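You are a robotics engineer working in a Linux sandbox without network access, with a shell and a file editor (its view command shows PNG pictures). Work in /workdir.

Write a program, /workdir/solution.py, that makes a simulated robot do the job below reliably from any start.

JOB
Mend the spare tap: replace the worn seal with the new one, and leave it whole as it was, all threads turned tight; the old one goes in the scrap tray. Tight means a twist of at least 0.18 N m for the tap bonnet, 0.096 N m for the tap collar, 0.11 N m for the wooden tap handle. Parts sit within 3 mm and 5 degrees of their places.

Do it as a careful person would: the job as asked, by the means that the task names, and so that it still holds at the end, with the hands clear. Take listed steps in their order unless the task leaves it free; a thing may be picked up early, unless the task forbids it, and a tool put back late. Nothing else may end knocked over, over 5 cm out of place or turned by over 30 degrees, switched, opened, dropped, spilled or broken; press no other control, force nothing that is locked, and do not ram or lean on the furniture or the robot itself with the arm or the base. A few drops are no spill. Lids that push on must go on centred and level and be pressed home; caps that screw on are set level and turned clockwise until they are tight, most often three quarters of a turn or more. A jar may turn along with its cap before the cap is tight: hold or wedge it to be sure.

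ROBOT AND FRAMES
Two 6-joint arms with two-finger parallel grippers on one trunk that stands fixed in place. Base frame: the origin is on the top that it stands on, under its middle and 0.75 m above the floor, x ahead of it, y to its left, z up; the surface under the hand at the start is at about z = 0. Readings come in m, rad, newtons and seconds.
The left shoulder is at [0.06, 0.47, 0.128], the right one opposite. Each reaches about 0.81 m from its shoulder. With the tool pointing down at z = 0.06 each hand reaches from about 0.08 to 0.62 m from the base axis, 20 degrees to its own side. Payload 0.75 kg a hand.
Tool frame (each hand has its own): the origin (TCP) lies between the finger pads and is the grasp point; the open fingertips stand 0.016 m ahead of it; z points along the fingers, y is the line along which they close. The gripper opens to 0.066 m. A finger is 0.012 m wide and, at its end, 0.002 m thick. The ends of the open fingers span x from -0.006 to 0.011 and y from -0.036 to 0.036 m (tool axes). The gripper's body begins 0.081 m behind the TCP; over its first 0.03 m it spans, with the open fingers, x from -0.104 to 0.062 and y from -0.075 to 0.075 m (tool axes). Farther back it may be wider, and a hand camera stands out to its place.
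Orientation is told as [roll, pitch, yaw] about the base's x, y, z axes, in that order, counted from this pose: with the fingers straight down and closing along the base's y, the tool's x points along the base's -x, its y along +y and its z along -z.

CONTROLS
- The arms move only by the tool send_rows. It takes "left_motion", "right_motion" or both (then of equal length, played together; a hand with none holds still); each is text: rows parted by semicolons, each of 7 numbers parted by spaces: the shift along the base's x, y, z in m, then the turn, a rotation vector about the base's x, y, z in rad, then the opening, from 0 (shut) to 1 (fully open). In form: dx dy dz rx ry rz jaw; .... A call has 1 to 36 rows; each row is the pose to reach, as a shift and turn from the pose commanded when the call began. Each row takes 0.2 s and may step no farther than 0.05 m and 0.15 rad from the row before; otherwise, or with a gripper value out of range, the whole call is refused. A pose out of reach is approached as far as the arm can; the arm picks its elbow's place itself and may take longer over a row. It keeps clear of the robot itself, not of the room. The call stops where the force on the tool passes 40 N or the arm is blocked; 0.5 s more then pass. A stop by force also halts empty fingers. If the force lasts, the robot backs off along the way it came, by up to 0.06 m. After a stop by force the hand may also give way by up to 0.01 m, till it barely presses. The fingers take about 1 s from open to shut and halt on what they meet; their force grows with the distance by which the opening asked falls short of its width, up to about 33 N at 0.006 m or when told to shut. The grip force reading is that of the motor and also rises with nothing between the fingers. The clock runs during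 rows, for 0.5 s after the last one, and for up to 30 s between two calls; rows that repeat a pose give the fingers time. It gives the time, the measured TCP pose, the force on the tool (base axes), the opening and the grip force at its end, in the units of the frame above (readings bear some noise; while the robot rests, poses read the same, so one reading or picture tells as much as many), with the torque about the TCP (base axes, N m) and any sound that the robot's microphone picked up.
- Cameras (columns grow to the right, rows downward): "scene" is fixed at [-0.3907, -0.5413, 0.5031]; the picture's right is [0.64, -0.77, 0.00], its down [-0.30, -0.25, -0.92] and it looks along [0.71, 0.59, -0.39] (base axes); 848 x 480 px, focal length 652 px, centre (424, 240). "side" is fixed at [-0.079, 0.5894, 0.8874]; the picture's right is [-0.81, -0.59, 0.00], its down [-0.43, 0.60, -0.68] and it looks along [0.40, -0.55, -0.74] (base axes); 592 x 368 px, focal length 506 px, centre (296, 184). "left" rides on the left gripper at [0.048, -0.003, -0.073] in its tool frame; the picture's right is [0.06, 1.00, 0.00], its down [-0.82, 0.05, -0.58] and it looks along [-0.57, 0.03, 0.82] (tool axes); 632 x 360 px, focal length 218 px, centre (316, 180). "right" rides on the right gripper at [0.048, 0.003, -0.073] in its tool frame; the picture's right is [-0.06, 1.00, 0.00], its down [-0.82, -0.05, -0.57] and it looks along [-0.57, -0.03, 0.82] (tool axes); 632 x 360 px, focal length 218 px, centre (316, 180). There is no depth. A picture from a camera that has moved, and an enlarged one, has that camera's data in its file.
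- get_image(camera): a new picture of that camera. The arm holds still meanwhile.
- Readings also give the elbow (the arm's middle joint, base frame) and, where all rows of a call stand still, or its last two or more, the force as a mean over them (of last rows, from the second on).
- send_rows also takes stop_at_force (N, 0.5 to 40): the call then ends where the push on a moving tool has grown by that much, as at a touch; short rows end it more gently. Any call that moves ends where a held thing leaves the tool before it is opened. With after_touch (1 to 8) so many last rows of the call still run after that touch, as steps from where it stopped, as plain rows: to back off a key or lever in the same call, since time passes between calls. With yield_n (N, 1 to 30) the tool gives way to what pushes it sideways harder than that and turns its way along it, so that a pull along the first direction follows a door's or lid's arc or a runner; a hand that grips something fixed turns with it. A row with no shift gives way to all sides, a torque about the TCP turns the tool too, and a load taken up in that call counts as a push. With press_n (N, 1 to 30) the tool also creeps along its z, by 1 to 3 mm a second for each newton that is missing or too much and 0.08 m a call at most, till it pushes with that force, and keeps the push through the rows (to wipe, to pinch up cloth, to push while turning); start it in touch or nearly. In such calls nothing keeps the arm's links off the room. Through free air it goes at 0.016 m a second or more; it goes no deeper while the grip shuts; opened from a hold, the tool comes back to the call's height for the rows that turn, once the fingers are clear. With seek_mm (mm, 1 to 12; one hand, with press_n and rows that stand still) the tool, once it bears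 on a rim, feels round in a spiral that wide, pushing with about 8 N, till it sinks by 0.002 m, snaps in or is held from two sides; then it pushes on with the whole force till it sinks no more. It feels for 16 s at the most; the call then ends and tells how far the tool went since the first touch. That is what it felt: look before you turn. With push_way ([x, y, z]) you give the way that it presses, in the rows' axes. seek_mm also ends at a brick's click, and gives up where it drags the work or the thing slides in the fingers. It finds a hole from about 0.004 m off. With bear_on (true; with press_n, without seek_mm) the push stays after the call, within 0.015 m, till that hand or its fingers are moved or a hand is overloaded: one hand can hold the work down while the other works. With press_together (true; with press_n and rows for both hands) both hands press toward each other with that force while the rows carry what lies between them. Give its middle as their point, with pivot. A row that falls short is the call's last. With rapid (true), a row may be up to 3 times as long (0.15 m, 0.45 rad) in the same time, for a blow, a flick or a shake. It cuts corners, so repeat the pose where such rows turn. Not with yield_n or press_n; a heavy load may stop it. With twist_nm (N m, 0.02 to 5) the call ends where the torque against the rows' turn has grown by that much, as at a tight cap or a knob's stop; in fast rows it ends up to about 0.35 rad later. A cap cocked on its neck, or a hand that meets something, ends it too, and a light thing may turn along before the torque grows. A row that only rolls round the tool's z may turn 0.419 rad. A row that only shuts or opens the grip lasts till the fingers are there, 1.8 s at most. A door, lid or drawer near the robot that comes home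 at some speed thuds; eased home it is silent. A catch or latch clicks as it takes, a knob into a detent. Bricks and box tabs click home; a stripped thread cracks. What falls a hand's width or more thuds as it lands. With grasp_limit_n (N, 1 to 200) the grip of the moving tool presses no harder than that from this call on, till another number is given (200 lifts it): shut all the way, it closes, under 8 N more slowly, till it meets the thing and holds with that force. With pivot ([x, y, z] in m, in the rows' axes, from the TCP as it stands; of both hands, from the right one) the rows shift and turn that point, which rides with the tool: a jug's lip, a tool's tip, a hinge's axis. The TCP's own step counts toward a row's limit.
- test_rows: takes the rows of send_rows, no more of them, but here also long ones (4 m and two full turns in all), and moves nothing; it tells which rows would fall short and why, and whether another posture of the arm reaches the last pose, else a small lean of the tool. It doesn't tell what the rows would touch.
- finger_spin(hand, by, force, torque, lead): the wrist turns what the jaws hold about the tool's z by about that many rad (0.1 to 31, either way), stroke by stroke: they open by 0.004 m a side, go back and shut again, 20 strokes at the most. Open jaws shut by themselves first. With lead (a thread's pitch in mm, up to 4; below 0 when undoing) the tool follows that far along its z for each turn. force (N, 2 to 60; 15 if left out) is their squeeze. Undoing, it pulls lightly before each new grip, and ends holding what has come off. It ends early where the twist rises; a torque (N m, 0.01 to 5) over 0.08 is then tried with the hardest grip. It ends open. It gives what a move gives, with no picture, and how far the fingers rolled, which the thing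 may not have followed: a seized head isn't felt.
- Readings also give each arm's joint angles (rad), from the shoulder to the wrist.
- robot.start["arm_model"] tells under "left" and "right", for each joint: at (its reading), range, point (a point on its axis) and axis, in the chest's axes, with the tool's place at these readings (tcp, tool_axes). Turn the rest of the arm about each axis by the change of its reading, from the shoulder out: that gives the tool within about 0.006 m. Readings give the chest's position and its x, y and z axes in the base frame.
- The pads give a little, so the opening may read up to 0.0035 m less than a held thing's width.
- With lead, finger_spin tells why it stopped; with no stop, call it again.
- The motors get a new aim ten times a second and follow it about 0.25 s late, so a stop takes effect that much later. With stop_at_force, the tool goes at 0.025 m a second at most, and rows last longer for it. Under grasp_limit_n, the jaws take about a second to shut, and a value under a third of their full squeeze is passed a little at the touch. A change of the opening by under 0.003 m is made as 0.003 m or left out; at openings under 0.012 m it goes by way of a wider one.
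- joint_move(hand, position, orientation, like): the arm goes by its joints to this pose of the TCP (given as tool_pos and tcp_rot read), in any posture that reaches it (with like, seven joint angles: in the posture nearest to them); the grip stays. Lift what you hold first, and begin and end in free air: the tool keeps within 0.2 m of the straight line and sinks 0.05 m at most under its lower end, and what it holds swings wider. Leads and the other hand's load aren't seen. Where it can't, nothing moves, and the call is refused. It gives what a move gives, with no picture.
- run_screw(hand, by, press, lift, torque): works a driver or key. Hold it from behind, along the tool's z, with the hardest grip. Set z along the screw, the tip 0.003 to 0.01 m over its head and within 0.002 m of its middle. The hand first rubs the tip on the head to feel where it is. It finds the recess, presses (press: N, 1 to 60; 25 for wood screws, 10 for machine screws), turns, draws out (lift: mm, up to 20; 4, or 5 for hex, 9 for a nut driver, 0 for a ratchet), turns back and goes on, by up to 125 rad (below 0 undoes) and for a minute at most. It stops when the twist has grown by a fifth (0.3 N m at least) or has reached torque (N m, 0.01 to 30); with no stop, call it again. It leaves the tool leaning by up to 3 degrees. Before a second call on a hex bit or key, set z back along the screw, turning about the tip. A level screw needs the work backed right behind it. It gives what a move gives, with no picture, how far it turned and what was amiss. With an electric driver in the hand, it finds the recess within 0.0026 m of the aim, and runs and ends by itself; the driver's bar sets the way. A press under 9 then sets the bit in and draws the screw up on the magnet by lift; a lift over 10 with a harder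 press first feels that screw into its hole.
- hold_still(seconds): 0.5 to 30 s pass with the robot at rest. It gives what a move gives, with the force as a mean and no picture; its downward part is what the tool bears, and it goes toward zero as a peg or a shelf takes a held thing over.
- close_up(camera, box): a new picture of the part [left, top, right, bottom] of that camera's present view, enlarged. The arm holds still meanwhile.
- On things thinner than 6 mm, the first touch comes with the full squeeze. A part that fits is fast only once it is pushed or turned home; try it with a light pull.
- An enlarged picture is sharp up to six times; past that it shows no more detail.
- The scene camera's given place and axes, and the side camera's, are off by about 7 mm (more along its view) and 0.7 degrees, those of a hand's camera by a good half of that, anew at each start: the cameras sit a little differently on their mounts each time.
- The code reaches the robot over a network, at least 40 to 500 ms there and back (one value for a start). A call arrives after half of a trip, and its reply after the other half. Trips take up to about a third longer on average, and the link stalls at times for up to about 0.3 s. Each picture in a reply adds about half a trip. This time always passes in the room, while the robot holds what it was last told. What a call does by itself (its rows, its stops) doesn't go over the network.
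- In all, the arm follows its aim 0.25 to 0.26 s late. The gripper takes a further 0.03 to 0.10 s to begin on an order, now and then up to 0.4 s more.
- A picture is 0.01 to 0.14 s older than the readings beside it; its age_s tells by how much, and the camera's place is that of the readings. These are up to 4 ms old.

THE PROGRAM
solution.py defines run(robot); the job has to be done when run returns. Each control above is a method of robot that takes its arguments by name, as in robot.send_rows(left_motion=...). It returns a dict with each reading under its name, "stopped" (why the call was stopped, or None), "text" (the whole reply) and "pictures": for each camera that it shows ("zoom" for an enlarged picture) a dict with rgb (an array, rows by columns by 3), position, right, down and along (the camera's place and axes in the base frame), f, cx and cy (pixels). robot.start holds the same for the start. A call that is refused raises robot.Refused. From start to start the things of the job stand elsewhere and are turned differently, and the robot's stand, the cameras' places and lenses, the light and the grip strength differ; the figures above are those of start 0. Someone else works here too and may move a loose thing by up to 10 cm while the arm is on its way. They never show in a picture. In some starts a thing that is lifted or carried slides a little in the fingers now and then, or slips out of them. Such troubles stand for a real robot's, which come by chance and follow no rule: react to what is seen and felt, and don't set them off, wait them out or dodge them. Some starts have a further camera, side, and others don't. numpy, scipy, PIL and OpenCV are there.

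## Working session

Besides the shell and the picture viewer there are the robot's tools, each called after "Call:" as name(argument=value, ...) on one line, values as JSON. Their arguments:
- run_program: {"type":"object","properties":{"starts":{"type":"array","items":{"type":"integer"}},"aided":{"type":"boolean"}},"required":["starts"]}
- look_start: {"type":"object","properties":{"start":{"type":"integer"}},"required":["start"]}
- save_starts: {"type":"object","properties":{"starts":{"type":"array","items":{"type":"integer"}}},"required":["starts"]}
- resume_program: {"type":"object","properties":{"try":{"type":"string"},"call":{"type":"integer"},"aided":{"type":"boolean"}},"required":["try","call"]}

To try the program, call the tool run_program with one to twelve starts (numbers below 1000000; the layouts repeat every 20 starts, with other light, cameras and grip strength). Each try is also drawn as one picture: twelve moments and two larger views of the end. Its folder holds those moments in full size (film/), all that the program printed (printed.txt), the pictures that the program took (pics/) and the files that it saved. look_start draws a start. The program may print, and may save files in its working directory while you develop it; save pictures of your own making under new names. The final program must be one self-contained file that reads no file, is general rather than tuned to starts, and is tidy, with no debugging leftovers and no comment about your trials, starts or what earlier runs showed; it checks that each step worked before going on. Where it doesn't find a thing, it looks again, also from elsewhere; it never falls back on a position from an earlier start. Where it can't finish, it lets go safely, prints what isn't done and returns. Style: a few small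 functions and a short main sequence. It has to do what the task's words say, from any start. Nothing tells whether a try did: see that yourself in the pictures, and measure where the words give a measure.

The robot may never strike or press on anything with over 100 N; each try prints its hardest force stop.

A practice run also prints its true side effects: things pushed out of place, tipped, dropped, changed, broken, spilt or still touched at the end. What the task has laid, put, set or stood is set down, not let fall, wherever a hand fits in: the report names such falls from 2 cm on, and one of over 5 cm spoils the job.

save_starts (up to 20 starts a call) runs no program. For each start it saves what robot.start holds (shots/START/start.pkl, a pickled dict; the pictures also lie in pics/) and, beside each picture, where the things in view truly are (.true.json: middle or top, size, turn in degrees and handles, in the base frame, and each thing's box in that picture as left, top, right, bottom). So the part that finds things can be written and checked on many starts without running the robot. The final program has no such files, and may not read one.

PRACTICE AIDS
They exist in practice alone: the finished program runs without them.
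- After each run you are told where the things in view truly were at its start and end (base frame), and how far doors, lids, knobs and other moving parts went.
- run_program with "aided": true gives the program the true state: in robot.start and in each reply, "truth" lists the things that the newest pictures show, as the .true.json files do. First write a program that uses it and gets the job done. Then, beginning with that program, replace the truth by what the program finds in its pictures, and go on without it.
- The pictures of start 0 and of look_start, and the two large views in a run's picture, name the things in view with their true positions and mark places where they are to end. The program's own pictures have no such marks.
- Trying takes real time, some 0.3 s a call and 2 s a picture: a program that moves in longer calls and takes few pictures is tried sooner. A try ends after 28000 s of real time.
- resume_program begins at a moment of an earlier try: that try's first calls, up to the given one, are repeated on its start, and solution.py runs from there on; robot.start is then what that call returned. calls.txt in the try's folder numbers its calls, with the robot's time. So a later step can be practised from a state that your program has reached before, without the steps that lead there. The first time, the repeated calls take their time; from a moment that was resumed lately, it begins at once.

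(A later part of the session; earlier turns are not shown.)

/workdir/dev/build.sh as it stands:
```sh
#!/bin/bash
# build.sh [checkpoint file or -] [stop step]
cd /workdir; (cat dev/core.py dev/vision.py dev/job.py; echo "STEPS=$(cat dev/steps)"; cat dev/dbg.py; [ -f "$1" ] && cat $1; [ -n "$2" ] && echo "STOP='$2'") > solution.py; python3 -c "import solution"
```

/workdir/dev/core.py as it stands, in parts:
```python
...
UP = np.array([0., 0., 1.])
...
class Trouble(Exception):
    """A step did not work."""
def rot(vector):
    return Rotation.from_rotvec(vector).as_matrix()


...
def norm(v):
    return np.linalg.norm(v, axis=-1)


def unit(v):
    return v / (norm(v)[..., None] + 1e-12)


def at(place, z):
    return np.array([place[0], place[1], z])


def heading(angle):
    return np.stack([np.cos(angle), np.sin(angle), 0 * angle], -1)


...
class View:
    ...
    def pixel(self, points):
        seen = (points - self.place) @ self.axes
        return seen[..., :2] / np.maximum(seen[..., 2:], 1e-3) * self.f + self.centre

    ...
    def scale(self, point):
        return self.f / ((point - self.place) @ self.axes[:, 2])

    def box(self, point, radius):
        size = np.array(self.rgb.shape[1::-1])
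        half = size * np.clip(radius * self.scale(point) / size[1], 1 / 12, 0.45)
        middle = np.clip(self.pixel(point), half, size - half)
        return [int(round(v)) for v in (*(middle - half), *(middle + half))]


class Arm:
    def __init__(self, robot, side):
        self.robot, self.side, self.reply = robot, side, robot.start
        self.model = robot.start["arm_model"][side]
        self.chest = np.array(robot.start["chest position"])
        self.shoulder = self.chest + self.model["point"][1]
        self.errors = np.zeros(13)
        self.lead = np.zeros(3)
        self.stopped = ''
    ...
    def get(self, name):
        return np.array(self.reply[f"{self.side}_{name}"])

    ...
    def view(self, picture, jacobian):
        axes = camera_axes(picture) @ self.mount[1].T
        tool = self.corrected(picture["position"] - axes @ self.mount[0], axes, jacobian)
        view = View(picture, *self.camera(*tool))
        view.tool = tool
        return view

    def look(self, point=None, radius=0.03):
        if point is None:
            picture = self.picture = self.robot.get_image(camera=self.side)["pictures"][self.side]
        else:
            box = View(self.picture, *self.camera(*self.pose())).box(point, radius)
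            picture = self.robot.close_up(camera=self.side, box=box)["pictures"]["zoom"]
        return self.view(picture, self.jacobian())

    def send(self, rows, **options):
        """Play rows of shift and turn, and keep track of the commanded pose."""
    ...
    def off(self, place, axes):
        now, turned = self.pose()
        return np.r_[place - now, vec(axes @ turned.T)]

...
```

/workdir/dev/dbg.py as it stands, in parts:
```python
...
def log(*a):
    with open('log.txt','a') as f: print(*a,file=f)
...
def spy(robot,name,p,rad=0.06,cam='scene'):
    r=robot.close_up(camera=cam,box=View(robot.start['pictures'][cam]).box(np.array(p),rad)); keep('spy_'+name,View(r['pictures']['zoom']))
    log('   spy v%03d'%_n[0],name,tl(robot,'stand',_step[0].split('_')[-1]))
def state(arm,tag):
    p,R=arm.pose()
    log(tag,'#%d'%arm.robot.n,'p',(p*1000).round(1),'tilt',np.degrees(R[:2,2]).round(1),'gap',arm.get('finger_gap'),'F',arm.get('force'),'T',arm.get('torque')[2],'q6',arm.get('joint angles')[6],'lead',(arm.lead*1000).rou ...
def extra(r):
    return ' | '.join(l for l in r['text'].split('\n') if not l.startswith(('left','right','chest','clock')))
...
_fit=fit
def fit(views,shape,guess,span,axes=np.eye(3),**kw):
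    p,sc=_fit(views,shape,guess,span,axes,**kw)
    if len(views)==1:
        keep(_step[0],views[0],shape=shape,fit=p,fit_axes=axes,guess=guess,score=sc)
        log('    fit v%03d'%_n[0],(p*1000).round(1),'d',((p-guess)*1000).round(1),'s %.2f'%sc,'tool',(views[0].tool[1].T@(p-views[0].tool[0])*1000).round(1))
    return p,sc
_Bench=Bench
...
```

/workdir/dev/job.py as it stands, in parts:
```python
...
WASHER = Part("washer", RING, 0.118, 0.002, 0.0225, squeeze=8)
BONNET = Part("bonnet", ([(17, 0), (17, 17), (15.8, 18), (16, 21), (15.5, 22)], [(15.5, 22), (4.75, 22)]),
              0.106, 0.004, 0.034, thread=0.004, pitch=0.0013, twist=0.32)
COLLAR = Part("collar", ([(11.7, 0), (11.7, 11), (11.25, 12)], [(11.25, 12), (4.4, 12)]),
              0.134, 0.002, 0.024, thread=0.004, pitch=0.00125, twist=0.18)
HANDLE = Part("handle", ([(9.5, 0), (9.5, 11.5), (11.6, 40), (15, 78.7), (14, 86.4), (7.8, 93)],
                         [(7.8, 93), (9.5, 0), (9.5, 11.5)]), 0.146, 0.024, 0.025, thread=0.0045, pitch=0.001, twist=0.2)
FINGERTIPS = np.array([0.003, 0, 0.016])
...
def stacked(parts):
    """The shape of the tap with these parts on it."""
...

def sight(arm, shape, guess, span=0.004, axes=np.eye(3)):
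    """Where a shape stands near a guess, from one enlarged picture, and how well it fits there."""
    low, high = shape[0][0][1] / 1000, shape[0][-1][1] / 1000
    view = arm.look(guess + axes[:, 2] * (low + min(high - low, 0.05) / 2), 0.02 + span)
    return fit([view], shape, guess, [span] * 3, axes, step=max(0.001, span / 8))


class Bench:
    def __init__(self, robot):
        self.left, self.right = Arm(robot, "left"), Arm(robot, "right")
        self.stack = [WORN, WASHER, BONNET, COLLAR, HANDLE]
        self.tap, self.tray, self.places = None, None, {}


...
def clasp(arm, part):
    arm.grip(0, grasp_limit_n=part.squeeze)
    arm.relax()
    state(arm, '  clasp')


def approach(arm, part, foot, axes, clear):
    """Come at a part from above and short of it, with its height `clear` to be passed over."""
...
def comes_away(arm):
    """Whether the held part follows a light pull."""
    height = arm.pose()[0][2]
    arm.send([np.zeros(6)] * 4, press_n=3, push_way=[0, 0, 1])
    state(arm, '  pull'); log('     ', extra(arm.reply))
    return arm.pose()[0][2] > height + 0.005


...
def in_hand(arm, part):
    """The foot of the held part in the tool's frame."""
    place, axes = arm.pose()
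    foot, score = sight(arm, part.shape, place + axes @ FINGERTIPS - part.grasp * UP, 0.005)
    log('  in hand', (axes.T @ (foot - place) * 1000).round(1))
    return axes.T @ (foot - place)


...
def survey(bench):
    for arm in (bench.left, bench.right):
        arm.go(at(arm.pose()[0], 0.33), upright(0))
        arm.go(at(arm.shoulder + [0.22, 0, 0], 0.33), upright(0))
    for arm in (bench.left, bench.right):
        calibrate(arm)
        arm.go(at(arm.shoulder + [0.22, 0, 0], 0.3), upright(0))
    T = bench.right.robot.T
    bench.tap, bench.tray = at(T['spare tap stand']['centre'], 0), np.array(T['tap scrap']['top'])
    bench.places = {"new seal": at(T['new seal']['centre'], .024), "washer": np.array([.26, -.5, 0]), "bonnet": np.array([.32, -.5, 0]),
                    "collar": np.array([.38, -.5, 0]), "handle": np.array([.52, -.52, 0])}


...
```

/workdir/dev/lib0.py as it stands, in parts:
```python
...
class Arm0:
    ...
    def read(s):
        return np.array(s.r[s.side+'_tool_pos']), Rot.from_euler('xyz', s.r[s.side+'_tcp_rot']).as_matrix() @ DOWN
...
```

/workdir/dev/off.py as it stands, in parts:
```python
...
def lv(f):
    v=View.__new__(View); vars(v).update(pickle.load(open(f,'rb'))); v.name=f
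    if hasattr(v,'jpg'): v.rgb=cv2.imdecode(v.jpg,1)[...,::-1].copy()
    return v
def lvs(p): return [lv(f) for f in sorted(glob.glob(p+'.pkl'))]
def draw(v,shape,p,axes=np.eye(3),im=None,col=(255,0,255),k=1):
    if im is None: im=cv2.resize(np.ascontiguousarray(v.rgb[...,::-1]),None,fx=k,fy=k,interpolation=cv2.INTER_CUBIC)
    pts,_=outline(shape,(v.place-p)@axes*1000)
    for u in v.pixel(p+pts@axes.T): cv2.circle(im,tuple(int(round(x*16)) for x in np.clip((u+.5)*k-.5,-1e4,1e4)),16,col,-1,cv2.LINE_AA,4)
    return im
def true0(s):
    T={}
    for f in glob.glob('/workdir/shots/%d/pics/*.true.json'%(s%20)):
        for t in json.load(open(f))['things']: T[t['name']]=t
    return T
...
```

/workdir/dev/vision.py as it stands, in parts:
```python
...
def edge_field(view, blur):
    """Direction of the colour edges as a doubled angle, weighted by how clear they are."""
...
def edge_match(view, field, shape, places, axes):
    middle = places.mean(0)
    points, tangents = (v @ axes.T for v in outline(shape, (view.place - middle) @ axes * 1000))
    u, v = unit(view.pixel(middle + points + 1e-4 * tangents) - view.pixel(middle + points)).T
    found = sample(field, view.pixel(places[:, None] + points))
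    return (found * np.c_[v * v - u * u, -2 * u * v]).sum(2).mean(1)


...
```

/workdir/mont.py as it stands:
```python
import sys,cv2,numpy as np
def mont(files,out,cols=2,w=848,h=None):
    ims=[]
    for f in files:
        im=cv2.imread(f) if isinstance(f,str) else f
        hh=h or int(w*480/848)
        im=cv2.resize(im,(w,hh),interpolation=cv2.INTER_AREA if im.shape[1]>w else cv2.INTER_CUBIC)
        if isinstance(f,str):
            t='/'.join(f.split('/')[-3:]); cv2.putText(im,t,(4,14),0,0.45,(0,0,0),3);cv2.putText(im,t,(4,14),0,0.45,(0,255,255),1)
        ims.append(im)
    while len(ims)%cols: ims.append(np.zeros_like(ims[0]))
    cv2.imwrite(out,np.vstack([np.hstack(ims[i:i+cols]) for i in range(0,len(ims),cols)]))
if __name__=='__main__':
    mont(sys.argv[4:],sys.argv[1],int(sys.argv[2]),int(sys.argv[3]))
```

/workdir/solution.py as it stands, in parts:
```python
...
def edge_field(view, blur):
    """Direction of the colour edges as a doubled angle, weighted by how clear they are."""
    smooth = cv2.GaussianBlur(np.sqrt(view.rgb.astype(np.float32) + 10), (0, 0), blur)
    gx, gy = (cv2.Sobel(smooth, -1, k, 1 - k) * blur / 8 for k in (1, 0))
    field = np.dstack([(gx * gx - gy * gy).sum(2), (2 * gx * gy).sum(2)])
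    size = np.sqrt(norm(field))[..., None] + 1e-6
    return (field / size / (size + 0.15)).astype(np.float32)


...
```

View /tmp/m.jpg

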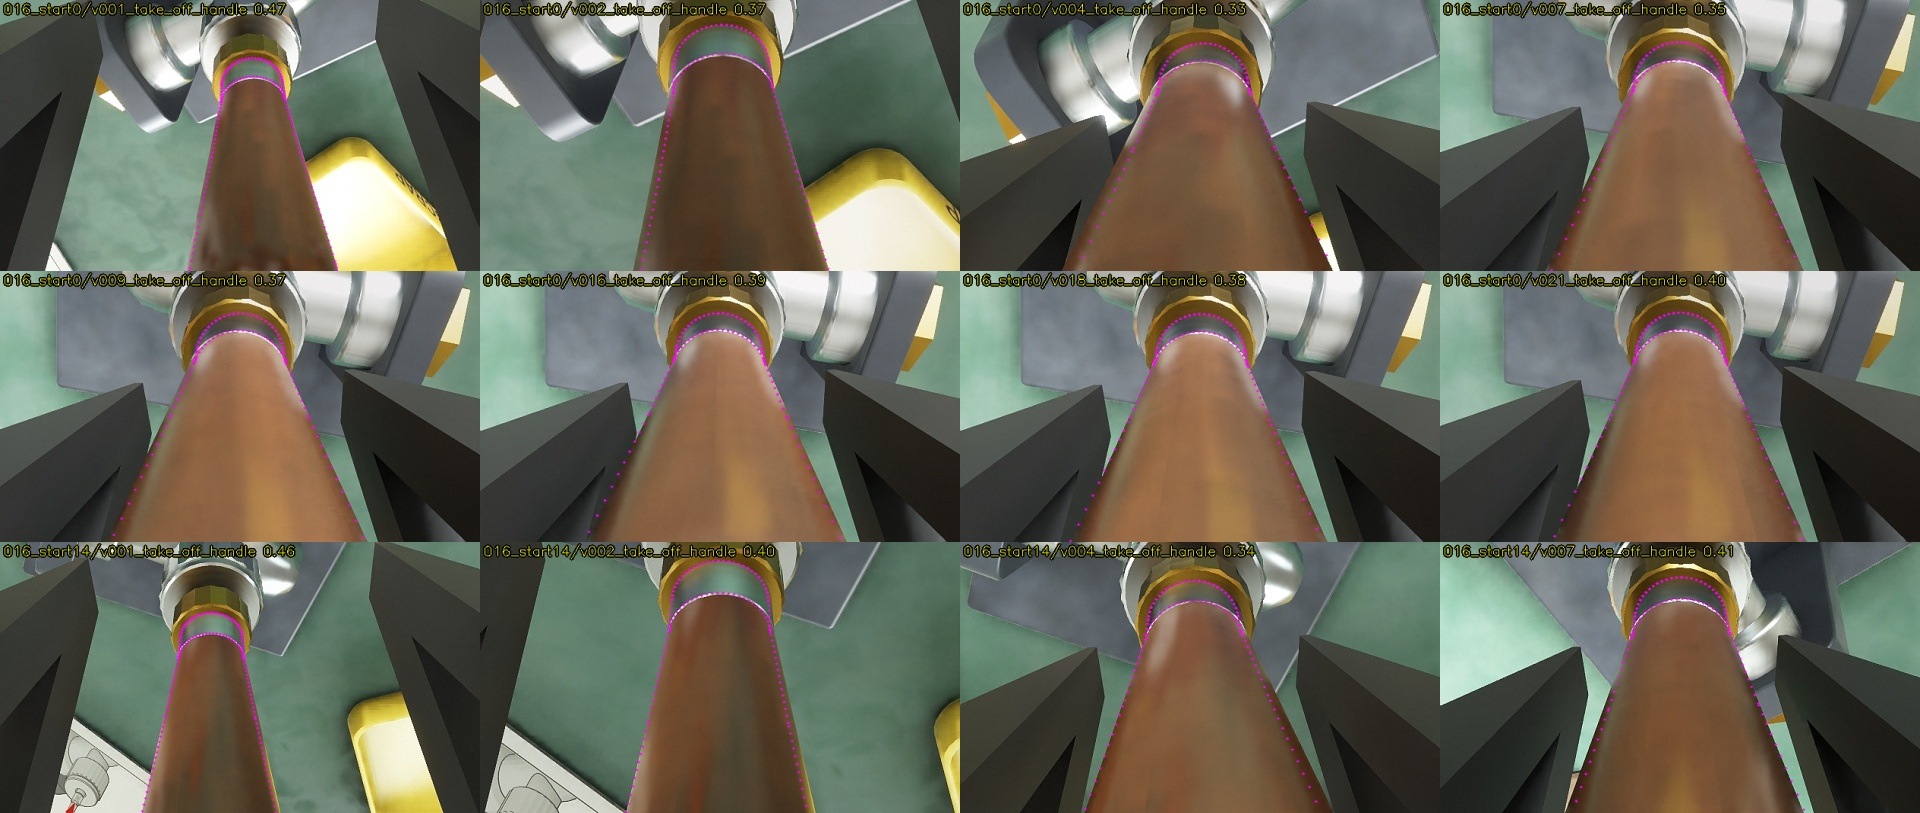

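```bash
cd /workdir; cat > /tmp/a.py <<'E'
exec(open('/workdir/dev/off.py').read())
ims=[]
for f,box in(('runs/014_start0/v036_tap',(200,20,460,260)),('runs/014_start3/v036_tap',(200,20,460,260)),('runs/009_start0/v002_spy_undo',None),('runs/009_start0/v006_spy_parked',None)):
    v=lv(f+'.pkl');im=np.ascontiguousarray(v.rgb[...,::-1])
    if box: im=im[box[1]:box[3],box[0]-80:box[2]+80]
    ims.append(im)
mont(ims,'/tmp/m.jpg',2,900)
E
python3 /tmp/a.py; ls pics runs/00[2-8]_start0/ | head -120 | tr '\n' ' '
```

```text
pics:  runs/002_start0/: calls.txt film.png printed.txt solution.py  runs/003_start0/: calls.txt data.pkl film.png printed.txt solution.py  runs/005_start0/: calib.pkl calls.txt film.png log.txt printed.txt solution.py v001_wide.jpg v001_wide.pkl v002_tap.jpg v002_tap.pkl v003_wide.jpg v003_wide.pkl v004_tap.jpg v004_tap.pkl v005_wide.jpg v005_wide.pkl v006_tap.jpg v006_tap.pkl v007_fing.jpg v007_fing.pkl v008_fing.jpg v008_fing.pkl v009_fing.jpg v009_fing.pkl  runs/006_start0/: calls.txt film.png log.txt printed.txt solution.py v001_tap.jpg v001_tap.pkl v002_at.jpg v002_at.pkl v003_spy_at.jpg v003_spy_at.pkl v004_spy_grip.jpg v004_spy_grip.pkl v005_spy_spin.jpg v005_spy_spin.pkl v006_spy_spin.jpg v006_spy_spin.pkl v007_spy_spin.jpg v007_spy_spin.pkl  runs/007_start0/: calls.txt film film.png log.txt pics printed.txt solution.py v001_tap.jpg v001_tap.pkl v002_at.jpg v002_at.pkl v003_spy_at.jpg v003_spy_at.pkl v004_spy_undo.jpg v004_spy_undo.pkl v005_spy_undo.jpg v005_spy_undo.pkl v006_spy_undo.jpg v006_spy_undo.pkl v007_spy_undo.jpg v007_spy_undo.pkl v008_spy_undo.jpg v008_spy_undo.pkl v009_spy_undo.jpg v009_spy_undo.pkl v010_spy_up.jpg v010_spy_up.pkl 
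```

View /tmp/m.jpg

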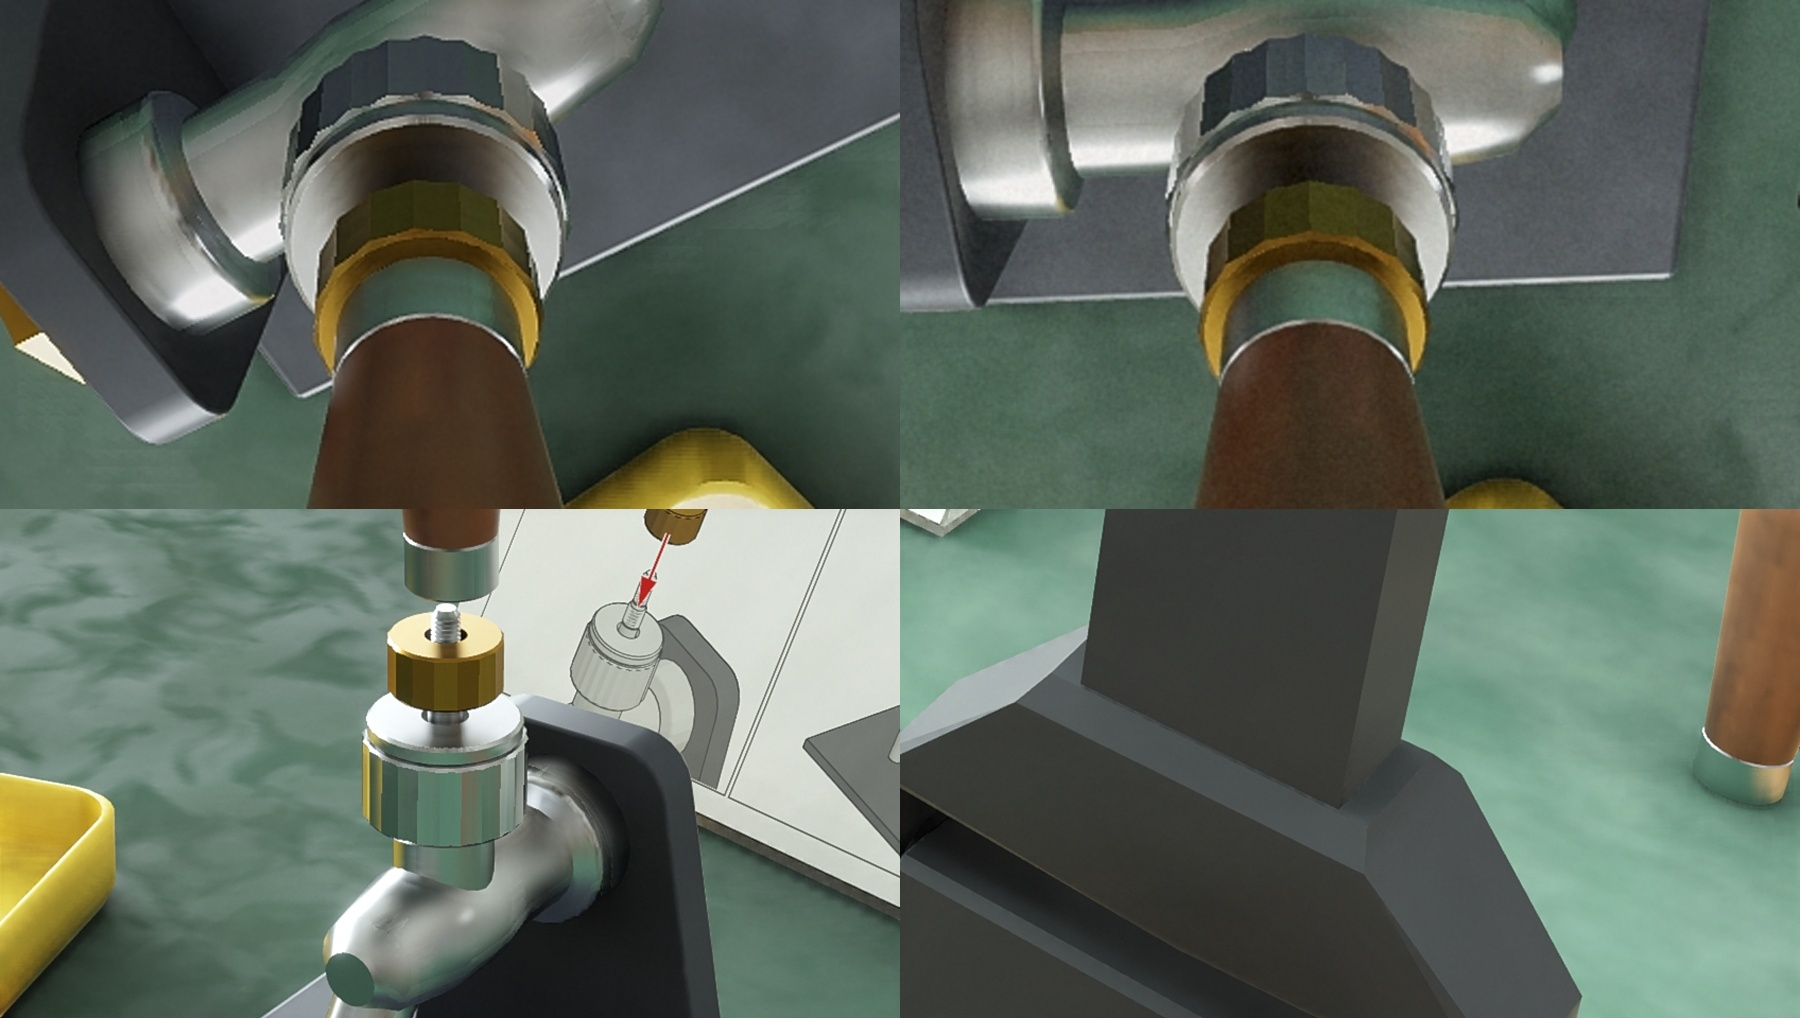

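```bash
cd /workdir; cat > /tmp/shape.py <<'E'
exec(open('/workdir/dev/off.py').read())
from scipy.optimize import minimize
names='br bz bt cr ct fr fz h20 h40 h60 h72 h80 h87 ht'.split()
x=np.array([16.8,17,15.5,11.7,11.25,9.5,11.5,10.2,11.6,13.4,14.5,15,13.8,7.8])
def mk(x):
    br,bz,bt,cr,ct,fr,fz,h20,h40,h60,h72,h80,h87,ht=x
    BONNET.shape=([(br,0),(br,bz),(15.8,bz+1),(16,21),(bt,22)],[(bt,22),(4.75,22)])
    COLLAR.shape=([(cr,0),(cr,11),(ct,12)],[(ct,12),(4.4,12)])
    HANDLE.shape=([(fr,0),(fr,fz),(h20,20),(h40,40),(h60,60),(h72,72),(h80,80),(h87,87),(ht,93)],[(ht,93),(fr,fz)])
    return stacked([BONNET,COLLAR,HANDLE])
D=[]
sh=mk(x)
for s in(0,1,2,3,4,5,7,11,12,18):
    V=lvs('/workdir/runs/014_start%d/v0[34]*_tap'%s)[1:];T=true0(s)
    g=at(T['spare tap stand']['centre'],0)
    p,sc=fit(V[:1],sh,g,[.016,.016,.006],step=.002);o=[]
    for v in V[:6]:
        q,sc=fit([v],sh,p,[.003,.003,.002]);o.append(((q-p)*1000).round(1).tolist()+[round(float(sc),2)])
        D.append([v,edge_field(v,1.3),q,s])
    print(s,(p-g)*1000,o)
def sc(d,sh,q=None): return edge_match(d[0],d[1],sh,(d[2] if q is None else q)[None],np.eye(3))[0]
G=np.stack(np.meshgrid(*[np.arange(-2,3)]*3),-1).reshape(-1,3)
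def total(x,upd=False):
    sh=mk(x);t=0
    for d in D:
        ax=np.linalg.qr(np.c_[d[2]+[0,0,.14]-d[0].place,np.eye(3)[:,:2]])[0]
        P=d[2]+(G*[.0003,.00008,.00008])@ax.T;s=edge_match(d[0],d[1],sh,P,np.eye(3));t+=s.max()
        if upd:d[2]=P[s.argmax()]
    return t/len(D)
for it,step in enumerate((.3,.3,.15,.15,.07)):
    cur=total(x,True);cur=total(x,True)
    for k in range(len(x)):
        for sg in(1,-1):
            ok=False
            while True:
                y=x.copy();y[k]+=sg*step;t=total(y)
                if t<=cur:break
                x,cur,ok=y,t,True
            if ok:break
    print(round(cur,3),dict(zip(names,x.round(2).tolist())),flush=True)
sh=mk(x)
mont([draw(d[0],sh,d[2]) for d in D[:6]],'/tmp/m.jpg',3,632)
for s in(0,1,2,3): print([((d[2]-[e for e in D if e[3]==s][0][2])*1000).round(1).tolist() for d in D if d[3]==s])
E
time python3 /tmp/shape.py
```

```text
0 [-2.0741  2.6667 -0.3704] [[0.0, 0.0, 0.0, 0.7], [0.1, 0.4, -2.0, 0.53], [-0.1, -0.1, -2.7, 0.48], [-0.2, -0.9, 0.3, 0.56], [0.7, -0.6, -0.4, 0.55], [-0.3, -1.2, -3.0, 0.51]]
1 [ 1.8519  1.1852 -1.8519] [[0.0, 0.0, 0.0, 0.71], [0.6, 0.9, -1.8, 0.55], [0.0, 0.0, -1.3, 0.53], [0.2, -0.3, 0.2, 0.6], [-0.2, -0.1, 0.9, 0.53], [-1.0, -0.3, -2.4, 0.54]]
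2 [-6.4444  2.5926  4.2222] [[0.0, 0.0, 0.0, 0.7], [-0.1, -0.2, -0.1, 0.55], [0.0, -0.2, -0.4, 0.51], [-0.2, -1.0, 0.8, 0.6], [-0.9, -0.7, -0.1, 0.54], [-0.1, -0.1, 0.2, 0.53]]
3 [ 0.1481  0.5185 -0.8889] [[0.0, 0.0, 0.0, 0.68], [0.1, 0.4, -1.1, 0.53], [-0.3, -0.2, -0.2, 0.54], [-0.6, 0.0, 0.3, 0.65], [0.2, -1.3, -1.2, 0.49], [-0.6, -1.2, -1.4, 0.49]]
4 [-3.4074  5.8519 -2.0741] [[0.0, 0.0, 0.0, 0.6], [0.0, -0.8, 0.9, 0.51], [0.1, -0.7, 0.4, 0.5], [0.1, -0.3, 0.2, 0.55], [0.1, -1.2, 0.8, 0.55], [-0.1, -1.4, -0.3, 0.52]]
5 [10.963  -1.3333  2.4444] [[0.0, 0.0, 0.0, 0.67], [0.2, -0.1, 0.0, 0.52], [0.3, 0.1, -2.6, 0.51], [0.0, -0.4, 0.2, 0.59], [-0.9, -1.4, 0.1, 0.54], [-0.8, -0.8, 1.2, 0.54]]
7 [-1.4074  2.5926 -2.    ] [[0.0, -0.1, 0.1, 0.64], [0.2, 0.7, -1.3, 0.52], [0.1, -0.2, -0.7, 0.51], [0.3, -0.2, 0.3, 0.57], [0.1, -0.3, 0.2, 0.47], [-0.7, -0.3, -3.2, 0.47]]
11 [ 2.8148 -1.6296 -0.5185] [[0.0, 0.0, 0.0, 0.66], [-0.4, -0.6, 0.4, 0.53], [0.0, 0.1, -1.6, 0.51], [0.0, -0.6, 0.7, 0.52], [0.6, -1.3, -0.7, 0.54], [-0.2, -1.3, -0.6, 0.5]]
12 [-3.4815  4.8889 -1.6296] [[0.0, 0.0, 0.0, 0.66], [0.3, 0.1, -1.1, 0.53], [0.6, 0.1, -2.3, 0.53], [0.2, -0.1, -0.1, 0.55], [0.1, -0.6, 0.4, 0.51], [-0.6, -0.7, -1.9, 0.49]]
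18 [1.9259 2.8148 1.037 ] [[0.0, 0.0, 0.0, 0.62], [0.4, -0.1, -0.8, 0.51], [0.1, -0.6, -1.9, 0.47], [-0.9, -0.7, 0.6, 0.56], [0.2, -1.7, -1.2, 0.52], [-0.1, -1.7, 0.3, 0.53]]
0.576 {'br': 16.8, 'bz': 17.6, 'bt': 15.2, 'cr': 11.7, 'ct': 11.85, 'fr': 9.8, 'fz': 12.4, 'h20': 10.5, 'h40': 11.6, 'h60': 13.4, 'h72': 14.5, 'h80': 15.0, 'h87': 13.8, 'ht': 7.8}
0.595 {'br': 16.5, 'bz': 19.7, 'bt': 15.2, 'cr': 11.7, 'ct': 11.85, 'fr': 9.8, 'fz': 12.4, 'h20': 10.2, 'h40': 11.6, 'h60': 13.4, 'h72': 14.5, 'h80': 15.0, 'h87': 13.8, 'ht': 7.8}
0.604 {'br': 16.65, 'bz': 19.7, 'bt': 15.2, 'cr': 11.55, 'ct': 11.85, 'fr': 9.65, 'fz': 11.95, 'h20': 10.05, 'h40': 11.6, 'h60': 13.4, 'h72': 14.5, 'h80': 15.0, 'h87': 13.8, 'ht': 7.95}
0.608 {'br': 16.35, 'bz': 19.7, 'bt': 15.2, 'cr': 11.55, 'ct': 11.85, 'fr': 9.65, 'fz': 11.95, 'h20': 10.05, 'h40': 11.6, 'h60': 13.4, 'h72': 14.5, 'h80': 15.0, 'h87': 13.8, 'ht': 7.95}
0.61 {'br': 16.35, 'bz': 19.63, 'bt': 15.2, 'cr': 11.48, 'ct': 11.85, 'fr': 9.65, 'fz': 11.95, 'h20': 10.05, 'h40': 11.6, 'h60': 13.4, 'h72': 14.5, 'h80': 15.0, 'h87': 13.73, 'ht': 7.95}
[[0.0, 0.0, 0.0], [0.2, 0.5, -2.6], [-0.3, -0.6, -0.9], [0.0, -0.2, -0.0], [0.8, -0.2, -0.2], [0.7, -0.9, -0.4]]
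[[0.0, 0.0, 0.0], [1.0, 1.4, -2.8], [0.2, 0.0, -0.6], [1.1, 1.2, -0.6], [0.2, 0.3, -1.4], [-0.3, 0.4, -2.0]]
[[0.0, 0.0, 0.0], [0.0, 0.2, -1.6], [-0.1, -0.3, 0.2], [0.4, -0.2, 0.2], [-0.9, 0.1, 1.1], [0.3, 0.3, 0.8]]
[[0.0, 0.0, 0.0], [-0.1, 0.3, -1.2], [-0.5, -0.2, 0.1], [-0.3, 0.8, 0.0], [0.0, -0.7, -0.9], [-0.2, -0.7, -0.8]]
real	1m24.009s
user	1m23.584s
sys	0m0.905s
```

View /tmp/m.jpg

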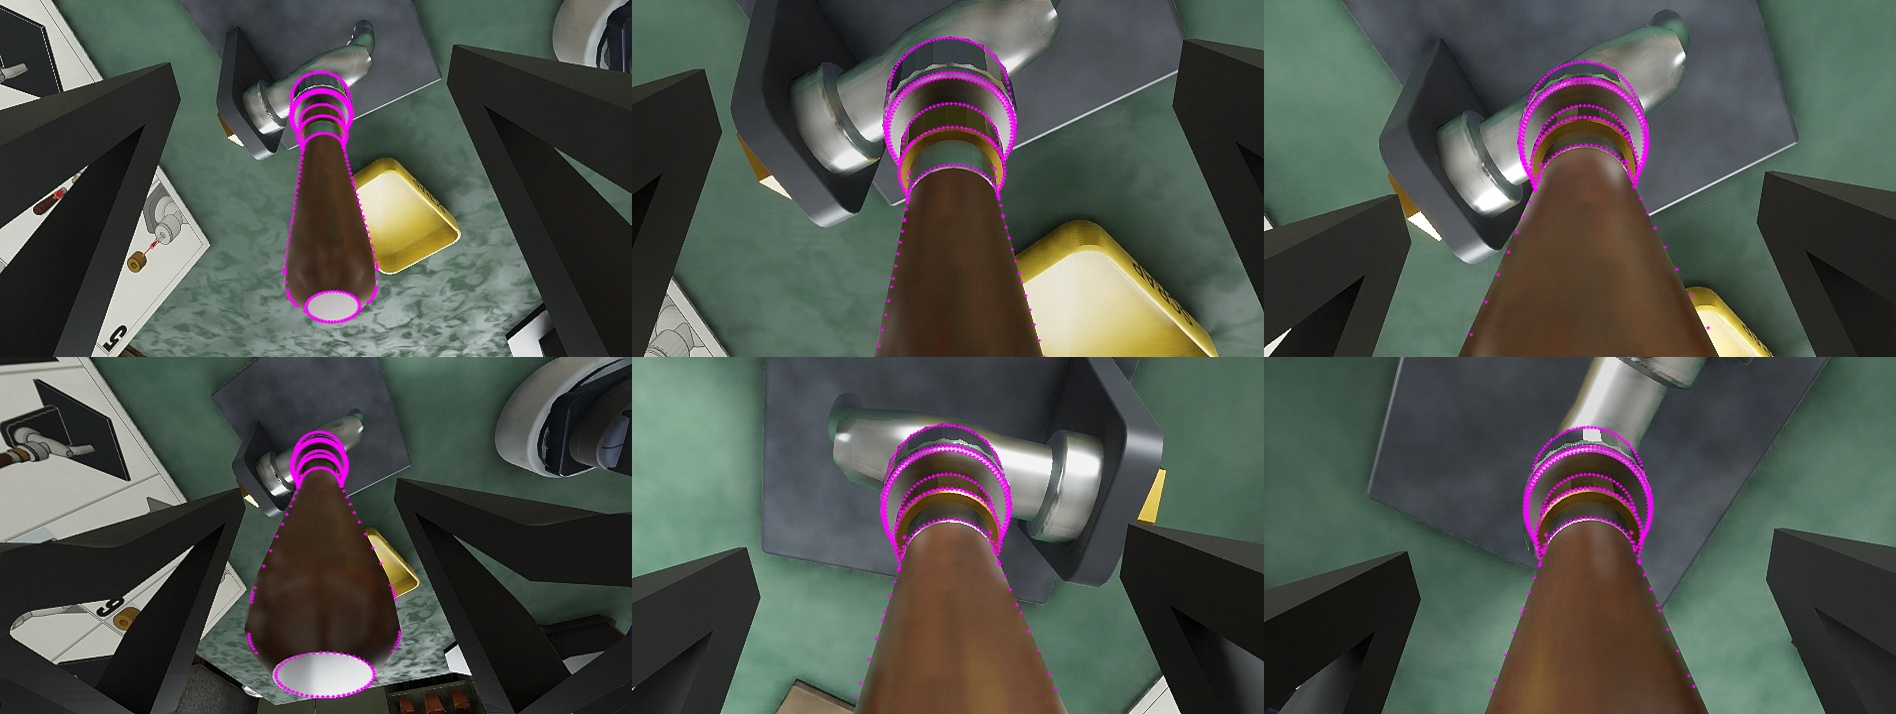

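```bash
cd /workdir; cat > dev/vision.py <<'E'


def outline(shape, eye):
    """Short pieces (middles and spans, m) of the edges that a turned shape shows to an eye, in the shape's own frame."""
    profile, rims, eye = np.array(shape[0], float), shape[1], eye * 1000
    toward, far = np.arctan2(eye[1], eye[0]), max(norm(eye[:2]), 1e-6)
    (r, z), (dr, dz) = profile[:-1].T, np.diff(profile, axis=0).T
    grazing = np.arccos(np.clip((r + dr / (dz + 1e-9) * (eye[2] - z)) / far, -1, 1))
    grazing = np.r_[np.pi * (eye[2] < z[0]), grazing, np.pi * (eye[2] > profile[-1, 1])]
    lines = []
    for k, side in itertools.product(range(len(r)), (-1, 1)):
        if 0 < grazing[k + 1] < np.pi:
            radii, heights = np.linspace(profile[k], profile[k + 1], int(dz[k] / 1.5) + 2).T
            lines.append(radii[:, None] * heading(toward + side * grazing[k + 1]) + heights[:, None] * UP)
    arcs = [(*corner, *sorted(grazing[k:k + 2])) for k, corner in enumerate(profile) if corner not in np.array(rims)[:0]]
    for (radius, height, first, last), side in itertools.product(arcs + [(*rim, 0, np.pi) for rim in rims], (-1, 1)):
        angles = toward + side * np.linspace(first, last, int((last - first) * radius) + 1)
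        lines.append(radius * heading(angles) + height * UP)
    points = np.concatenate([(line[1:] + line[:-1]) / 2 for line in lines])
    spans = np.concatenate([np.diff(line, axis=0) for line in lines])
    probes = points[:, None] + unit(eye - points)[:, None] * np.geomspace(0.7, 100, 24)[:, None]
    hidden = (norm(probes[..., :2]) < np.interp(probes[..., 2], profile[:, 1], profile[:, 0], 0, 0) - 0.1).any(1)
    return points[~hidden] / 1000, spans[~hidden] / 1000


def edge_field(view, blur):
    """Direction of the colour edges as a doubled angle, weighted by how clear they are."""
    smooth = cv2.GaussianBlur(np.sqrt(view.rgb.astype(np.float32) + 10), (0, 0), blur)
    gx, gy = (cv2.Sobel(smooth, -1, k, 1 - k) * blur / 8 for k in (1, 0))
    field = np.dstack([(gx * gx - gy * gy).sum(2), (2 * gx * gy).sum(2)])
    size = np.sqrt(norm(field))[..., None] + 1e-6
    return (field / size / (size + 0.15)).astype(np.float32)


def sample(image, pixels):
    return cv2.remap(image, pixels.astype(np.float32), None, cv2.INTER_LINEAR)


def edge_match(view, field, shape, poses, axes):
    """How well a shape's outline lies on the edges, from 0 to 1, for poses given as place and small tilt."""
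    middle = poses[:, :3].mean(0)
    points, spans = (v @ axes.T for v in outline(shape, (view.place - middle) @ axes))
    pixels = view.pixel(middle + points)
    u, v = (view.pixel(middle + points + spans) - pixels).T
    length = np.hypot(u, v) + 1e-9
    weight = view.shows(pixels) / length
    found = sample(field, view.pixel(poses[:, None, :3] + points + np.cross(poses[:, None, 3:], points)))
    return found.reshape(len(poses), -1) @ (np.c_[v * v - u * u, -2 * u * v] * weight[:, None]).ravel() / (weight @ length ** 2 + 1)


def fit(views, shape, guess, span, axes=np.eye(3), lean=0.0):
    """Place, axes and score of a shape that stands within span (x, y, z) of a guess and may lean a little."""
    span, random = np.array(span, float), np.random.default_rng(0)
    step = max(0.001, span.max() / 8)
    grid = np.meshgrid(*(np.arange(-n, n + 1) * step for n in np.ceil(span / step)), 0, 0, 0)
    poses = np.r_[guess, 0, 0, 0] + np.stack(grid, -1).reshape(-1, 6)
    for size in np.geomspace(step, 0.0001, 4):
        fields = [edge_field(view, max(0.9, 0.6 * size * view.scale(guess))) for view in views]
        jitter = np.r_[(span > 0) * size, lean * size / step, lean * size / step, 0] / 2
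        for _ in range(3):
            scores = np.mean([edge_match(view, field, shape, poses, axes) for view, field in zip(views, fields)], 0)
            best = poses[np.argsort(-scores)[:12]]
            steps = random.normal(size=(300, 12)) @ (best - best[0]) / 3 + random.normal(size=(300, 6)) * jitter * random.random((300, 1))
            poses = np.r_[best[:1], best[0] + steps]
    return best[0, :3], rot(best[0, 3:]) @ axes, scores.max()
E
sed -i 's/ if corner not in np.array(rims)\[:0\]\]/ if tuple(corner) not in rims]/' dev/vision.py
python3 - <<'E'
s=open('/workdir/dev/core.py').read()
a=s.index("    def box(self, point, radius):");b=s.index("class Arm:")
s=s[:a]+'''    def shows(self, pixels):
        return ((pixels > 0) & (pixels < np.array(self.rgb.shape[1::-1]) - 1)).all(-1)

    def box(self, points, margin):
        """The part of the picture that holds some points, with a margin in m around them."""
        size, pixels = np.array(self.rgb.shape[1::-1]), self.pixel(points)
        room = margin * self.scale(points)[:, None]
        low, high = (pixels - room).min(0), (pixels + room).max(0)
        half = size * np.clip(((high - low) / size).max() / 2, 1 / 12, 1 / 2)
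        middle = np.clip((low + high) / 2, half, size - half)
        return [int(round(v)) for v in (*(middle - half), *(middle + half))]


'''+s[b:]
s=s.replace("def look(self, point=None, radius=0.03):\n        if point is None:","def look(self, points=None, margin=0.0):\n        if points is None:").replace(".box(point, radius)",".box(points, margin)")
open('/workdir/dev/core.py','w').write(s)
s=open('/workdir/dev/off.py').read().replace("(v.place-p)@axes*1000","(v.place-p)@axes");open('/workdir/dev/off.py','w').write(s)
s=open('/workdir/dev/job.py').read()
s=s.replace("([(17, 0), (17, 17), (15.8, 18), (16, 21), (15.5, 22)], [(15.5, 22), (4.75, 22)])","([(16.7, 0), (16.7, 17), (15.8, 18), (16, 21), (15.3, 22)], [(15.3, 22), (4.75, 22)])")
s=s.replace("""([(9.5, 0), (9.5, 11.5), (11.6, 40), (15, 78.7), (14, 86.4), (7.8, 93)],
                         [(7.8, 93), (9.5, 0), (9.5, 11.5)])""","""([(9.6, 0), (9.6, 12), (10.05, 20), (11.6, 40), (13.4, 60), (14.5, 72), (15, 80), (13.8, 87), (7.9, 93)],
                         [(7.9, 93), (9.6, 12)])""")
open('/workdir/dev/job.py','w').write(s)
E
cat > /tmp/a.py <<'E'
exec(open('/workdir/dev/off.py').read())
sh=HANDLE.shape;ims=[]
for s in(0,1,2,3,4,5,7,11):
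    V=lvs('/workdir/runs/014_start%d/v0[34]*_tap'%s)[1:];T=true0(s)
    g=at(T['spare tap stand']['centre'],.146);t=time.time()
    p,_,sc=fit(V[:1],sh,g,[.016,.016,.006]);o=[]
    for v,lean in((V[1:2],0),(V[2:3],0),(V[3:4],0),(V[3:4],.02),(V[2:4],.02),(V[4:5],0),(V[5:6],0)):
        q,A,s2=fit(v,sh,p,[.004]*3,lean=lean);o.append(((q-p)*1000).round(1).tolist()+[round(float(s2),2)]+(np.degrees(A[:2,2]).round(1).tolist() if lean else []))
    print(s,((p-g)*1000).round(1),round(sc,2),o,round(time.time()-t,1))
for f in sorted(glob.glob('/workdir/runs/016_start0/v01[0-9]*.pkl')):
    v=lv(f);q,A,s2=fit([v],sh,at(v.guess,.148),[.004]*3);print((q*1000).round(1),round(s2,2))
E
python3 /tmp/a.py | tr -d ' '
```

```text
0[-1.73.5-1.]0.79[[0.4,0.9,-3.1,0.76],[-0.4,-1.1,-2.1,0.74],[-0.6,-1.9,0.9,0.77],[-0.6,-1.8,0.9,0.77,0.1,-0.0],[-0.7,-1.6,0.9,0.77,0.1,-0.3],[0.9,-2.3,-3.6,0.76],[-0.2,-2.2,-2.2,0.77]]1.3
1[2.11.7-2.2]0.8[[1.3,2.2,-4.0,0.79],[0.4,0.4,-4.4,0.78],[0.2,-0.4,0.4,0.72],[-0.2,0.1,0.5,0.74,0.2,-0.5],[-0.3,-0.5,0.6,0.77,0.2,-0.2],[0.0,-1.2,-2.7,0.76],[-1.0,-0.8,-2.4,0.79]]1.3
2[-6.42.74.2]0.82[[0.4,0.4,-1.6,0.81],[0.0,-0.4,-1.9,0.72],[-0.4,-1.4,0.9,0.8],[-0.3,-1.1,1.0,0.8,-0.2,-0.2],[-0.2,-0.7,1.0,0.79,-0.2,-0.4],[-0.9,-1.7,-3.2,0.76],[-0.9,-0.6,-3.0,0.8]]1.2
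3[0.11.2-1.3]0.8[[0.6,1.5,-3.4,0.76],[-0.0,0.0,-3.9,0.69],[-0.6,-0.9,0.7,0.75],[0.1,-0.8,0.8,0.77,-0.5,0.0],[-0.2,-0.9,0.8,0.75,-0.4,-0.1],[0.4,-2.0,-1.9,0.75],[-1.7,-2.4,-4.7,0.75]]1.3
4[-3.57.-2.8]0.72[[1.3,2.3,-5.3,0.81],[0.8,-0.0,-5.5,0.77],[0.2,-1.1,0.7,0.7],[0.2,-1.0,0.8,0.7,-0.1,-0.1],[0.3,-1.6,0.9,0.74,-0.1,0.2],[0.2,-2.3,-0.0,0.79],[-0.4,-2.8,-1.3,0.81]]1.2
5[11.2-0.72.]0.76[[-0.0,-0.6,0.3,0.82],[0.9,0.4,-6.0,0.72],[-0.8,-1.7,1.0,0.75],[-0.1,-0.7,1.1,0.78,-0.5,-0.7],[-0.4,-1.3,1.0,0.8,-0.3,-0.5],[-1.1,-3.4,-3.1,0.76],[-2.5,-2.2,-3.7,0.79]]1.2
7[-1.23.4-2.4]0.78[[0.1,0.1,-0.4,0.79],[0.1,-0.8,-1.3,0.76],[0.4,-0.5,0.5,0.77],[0.9,-1.2,0.5,0.77,-0.4,0.4],[0.1,-0.9,0.6,0.76,0.1,-0.1],[0.2,-1.2,-2.3,0.72],[-0.2,-0.8,-1.9,0.74]]1.2
11[2.9-1.2-0.9]0.84[[-0.4,-0.7,0.3,0.86],[-0.1,-0.4,-2.0,0.76],[-0.2,-1.2,1.1,0.78],[-0.2,-0.4,1.1,0.79,-0.0,-0.5],[-0.4,-1.0,1.2,0.79,0.1,-0.2],[0.8,-2.5,-2.9,0.75],[-0.4,-2.1,-1.4,0.78]]1.3
[215.7-86.9142.6]0.69
[215.7-86.9144.]0.68
[216.7-88.5137.8]0.67
[215.-87.9142.7]0.65
[214.6-87.2146.]0.69
[215.3-87.7143.4]0.7
[214.8-87.6143.8]0.68
[216.1-89.2139.]0.66
[215.6-88.7141.7]0.66
[215.3-87.8143.4]0.68
```

```bash
cd /workdir; python3 - <<'E'
import re
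s=open('dev/job.py').read()
a=s.index("def sight(");b=s.index("class Bench:")
s=s[:a]+'''def sight(arm, shape, guess, span=0.004, lean=0.0):
    """Where a shape stands near a guess, from one enlarged picture."""
    radii, heights = np.transpose(shape[0]) / 1000
    view = arm.look(guess + heights[:, None] * UP, radii.max() + span)
    place, axes, score = fit([view], shape, guess, [span] * 3, lean=lean)
    if score < 0.4:
        raise Trouble("lost sight")
    return place


'''+s[b:]
s=re.sub(r"(\w+(?:\.tap)?), score = sight",r"\1 = sight",s)
s=s.replace("arm.send([np.zeros(6)] * 4, press_n=3, push_way","arm.send([np.zeros(6)] * 10, press_n=3, push_way")
s=s.replace("part.grasp * UP, 0.005)","part.grasp * UP, 0.005, 0.02 * (part is HANDLE))")
s=s.replace("; log('     ', extra(arm.reply))","")
s=s.replace("""    state(arm, '  clasp')
""","""    state(arm, '  clasp')
    if arm.get("finger_gap") < 0.015:
        raise Trouble("missed")
""")
open('dev/job.py','w').write(s)
s=open('dev/dbg.py').read()
s=s.replace("p,sc=_fit(","p,A,sc=_fit(").replace("fit_axes=axes","fit_axes=A").replace("    return p,sc","    return p,A,sc").replace("@(p-views[0].tool[0])*1000).round(1))","@(p-views[0].tool[0])*1000).round(1),np.degrees(A[:2,2]).round(1) if kw.get('lean') else '')").replace(".box(np.array(p),rad)",".box(np.array([p]),rad)")
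open('dev/dbg.py','w').write(s)
E
dev/build.sh
```

```text
(no output)
```

Call:
run_program(starts=[0,14], aided=true)

```text
start 0: the program ran to its end; ended at 398 s after 346 calls; force stops 0; side effects: none; picture: runs/017_start0/film.png
truly, at the start (base frame, m): spare tap stand middle [0.217, -0.089, 0.076], turned -87.0 degrees; new seal middle [0.195, -0.315, 0.027], turned -108.0 degrees; tap bonnet middle [0.217, -0.089, 0.117], turned -87.0 degrees; tap collar middle [0.217, -0.089, 0.14], turned -87.0 degrees; wooden tap handle middle [0.217, -0.089, 0.193], turned -87.0 degrees; tap scrap top [0.232, 0.118, 0.004], turned -73.0 degrees; spare tap leaflet middle [0.49, -0.146, 0.133], turned -100.0 degrees; seal board middle [0.195, -0.315, 0.017], turned -108.0 degrees
truly, at the end (base frame, m): spare tap stand middle [0.216, -0.089, 0.076], turned -86.0 degrees; new seal middle [0.195, -0.315, 0.027], turned -108.0 degrees; friction washer middle [0.217, -0.088, 0.121], turned -77.0 degrees; tap bonnet middle [0.321, -0.503, 0.011], turned 101.0 degrees; tap collar middle [0.381, -0.503, 0.006], turned 102.0 degrees; wooden tap handle middle [0.518, -0.523, 0.047], turned -41.0 degrees; worn seal middle [0.216, -0.089, 0.115], turned -84.0 degrees; tap scrap top [0.232, 0.118, 0.004], turned -73.0 degrees; seal board middle [0.195, -0.315, 0.017], turned -108.0 degrees; spare tap leaflet middle [0.49, -0.146, 0.133], turned -100.0 degrees
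Not done: lost sight

start 14: the program ran to its end; ended at 417 s after 350 calls; force stops 0; side effects: tap stand is still touched; picture: runs/017_start14/film.png
truly, at the start (base frame, m): spare tap stand middle [0.325, -0.018, 0.076], turned -145.0 degrees; new seal middle [0.298, -0.221, 0.027], turned -76.0 degrees; tap bonnet middle [0.325, -0.018, 0.117], turned -145.0 degrees; tap collar middle [0.325, -0.018, 0.14], turned -145.0 degrees; wooden tap handle middle [0.325, -0.018, 0.193], turned -145.0 degrees; tap scrap top [0.306, 0.22, 0.004], turned -106.0 degrees; scrap tray middle [0.306, 0.22, 0.013], turned -106.0 degrees; seal board middle [0.298, -0.221, 0.017], turned -76.0 degrees; spare tap leaflet middle [0.593, -0.049, 0.133], turned -82.0 degrees
truly, at the end (base frame, m): spare tap stand middle [0.304, -0.014, 0.076], turned -134.0 degrees; new seal middle [0.298, -0.221, 0.027], turned -76.0 degrees; friction washer middle [0.304, -0.015, 0.121], turned -121.0 degrees; tap bonnet middle [0.312, -0.498, 0.011], turned 30.0 degrees; tap collar middle [0.372, -0.5, 0.006], turned 65.0 degrees; wooden tap handle middle [0.511, -0.518, 0.047], turned -106.0 degrees; worn seal middle [0.305, -0.014, 0.115], turned -133.0 degrees; tap scrap top [0.306, 0.22, 0.004], turned -106.0 degrees; seal board middle [0.298, -0.221, 0.017], turned -76.0 degrees; scrap tray middle [0.306, 0.22, 0.013], turned -106.0 degrees; spare tap leaflet middle [0.593, -0.049, 0.133], turned -82.0 degrees
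Not done: missed
```

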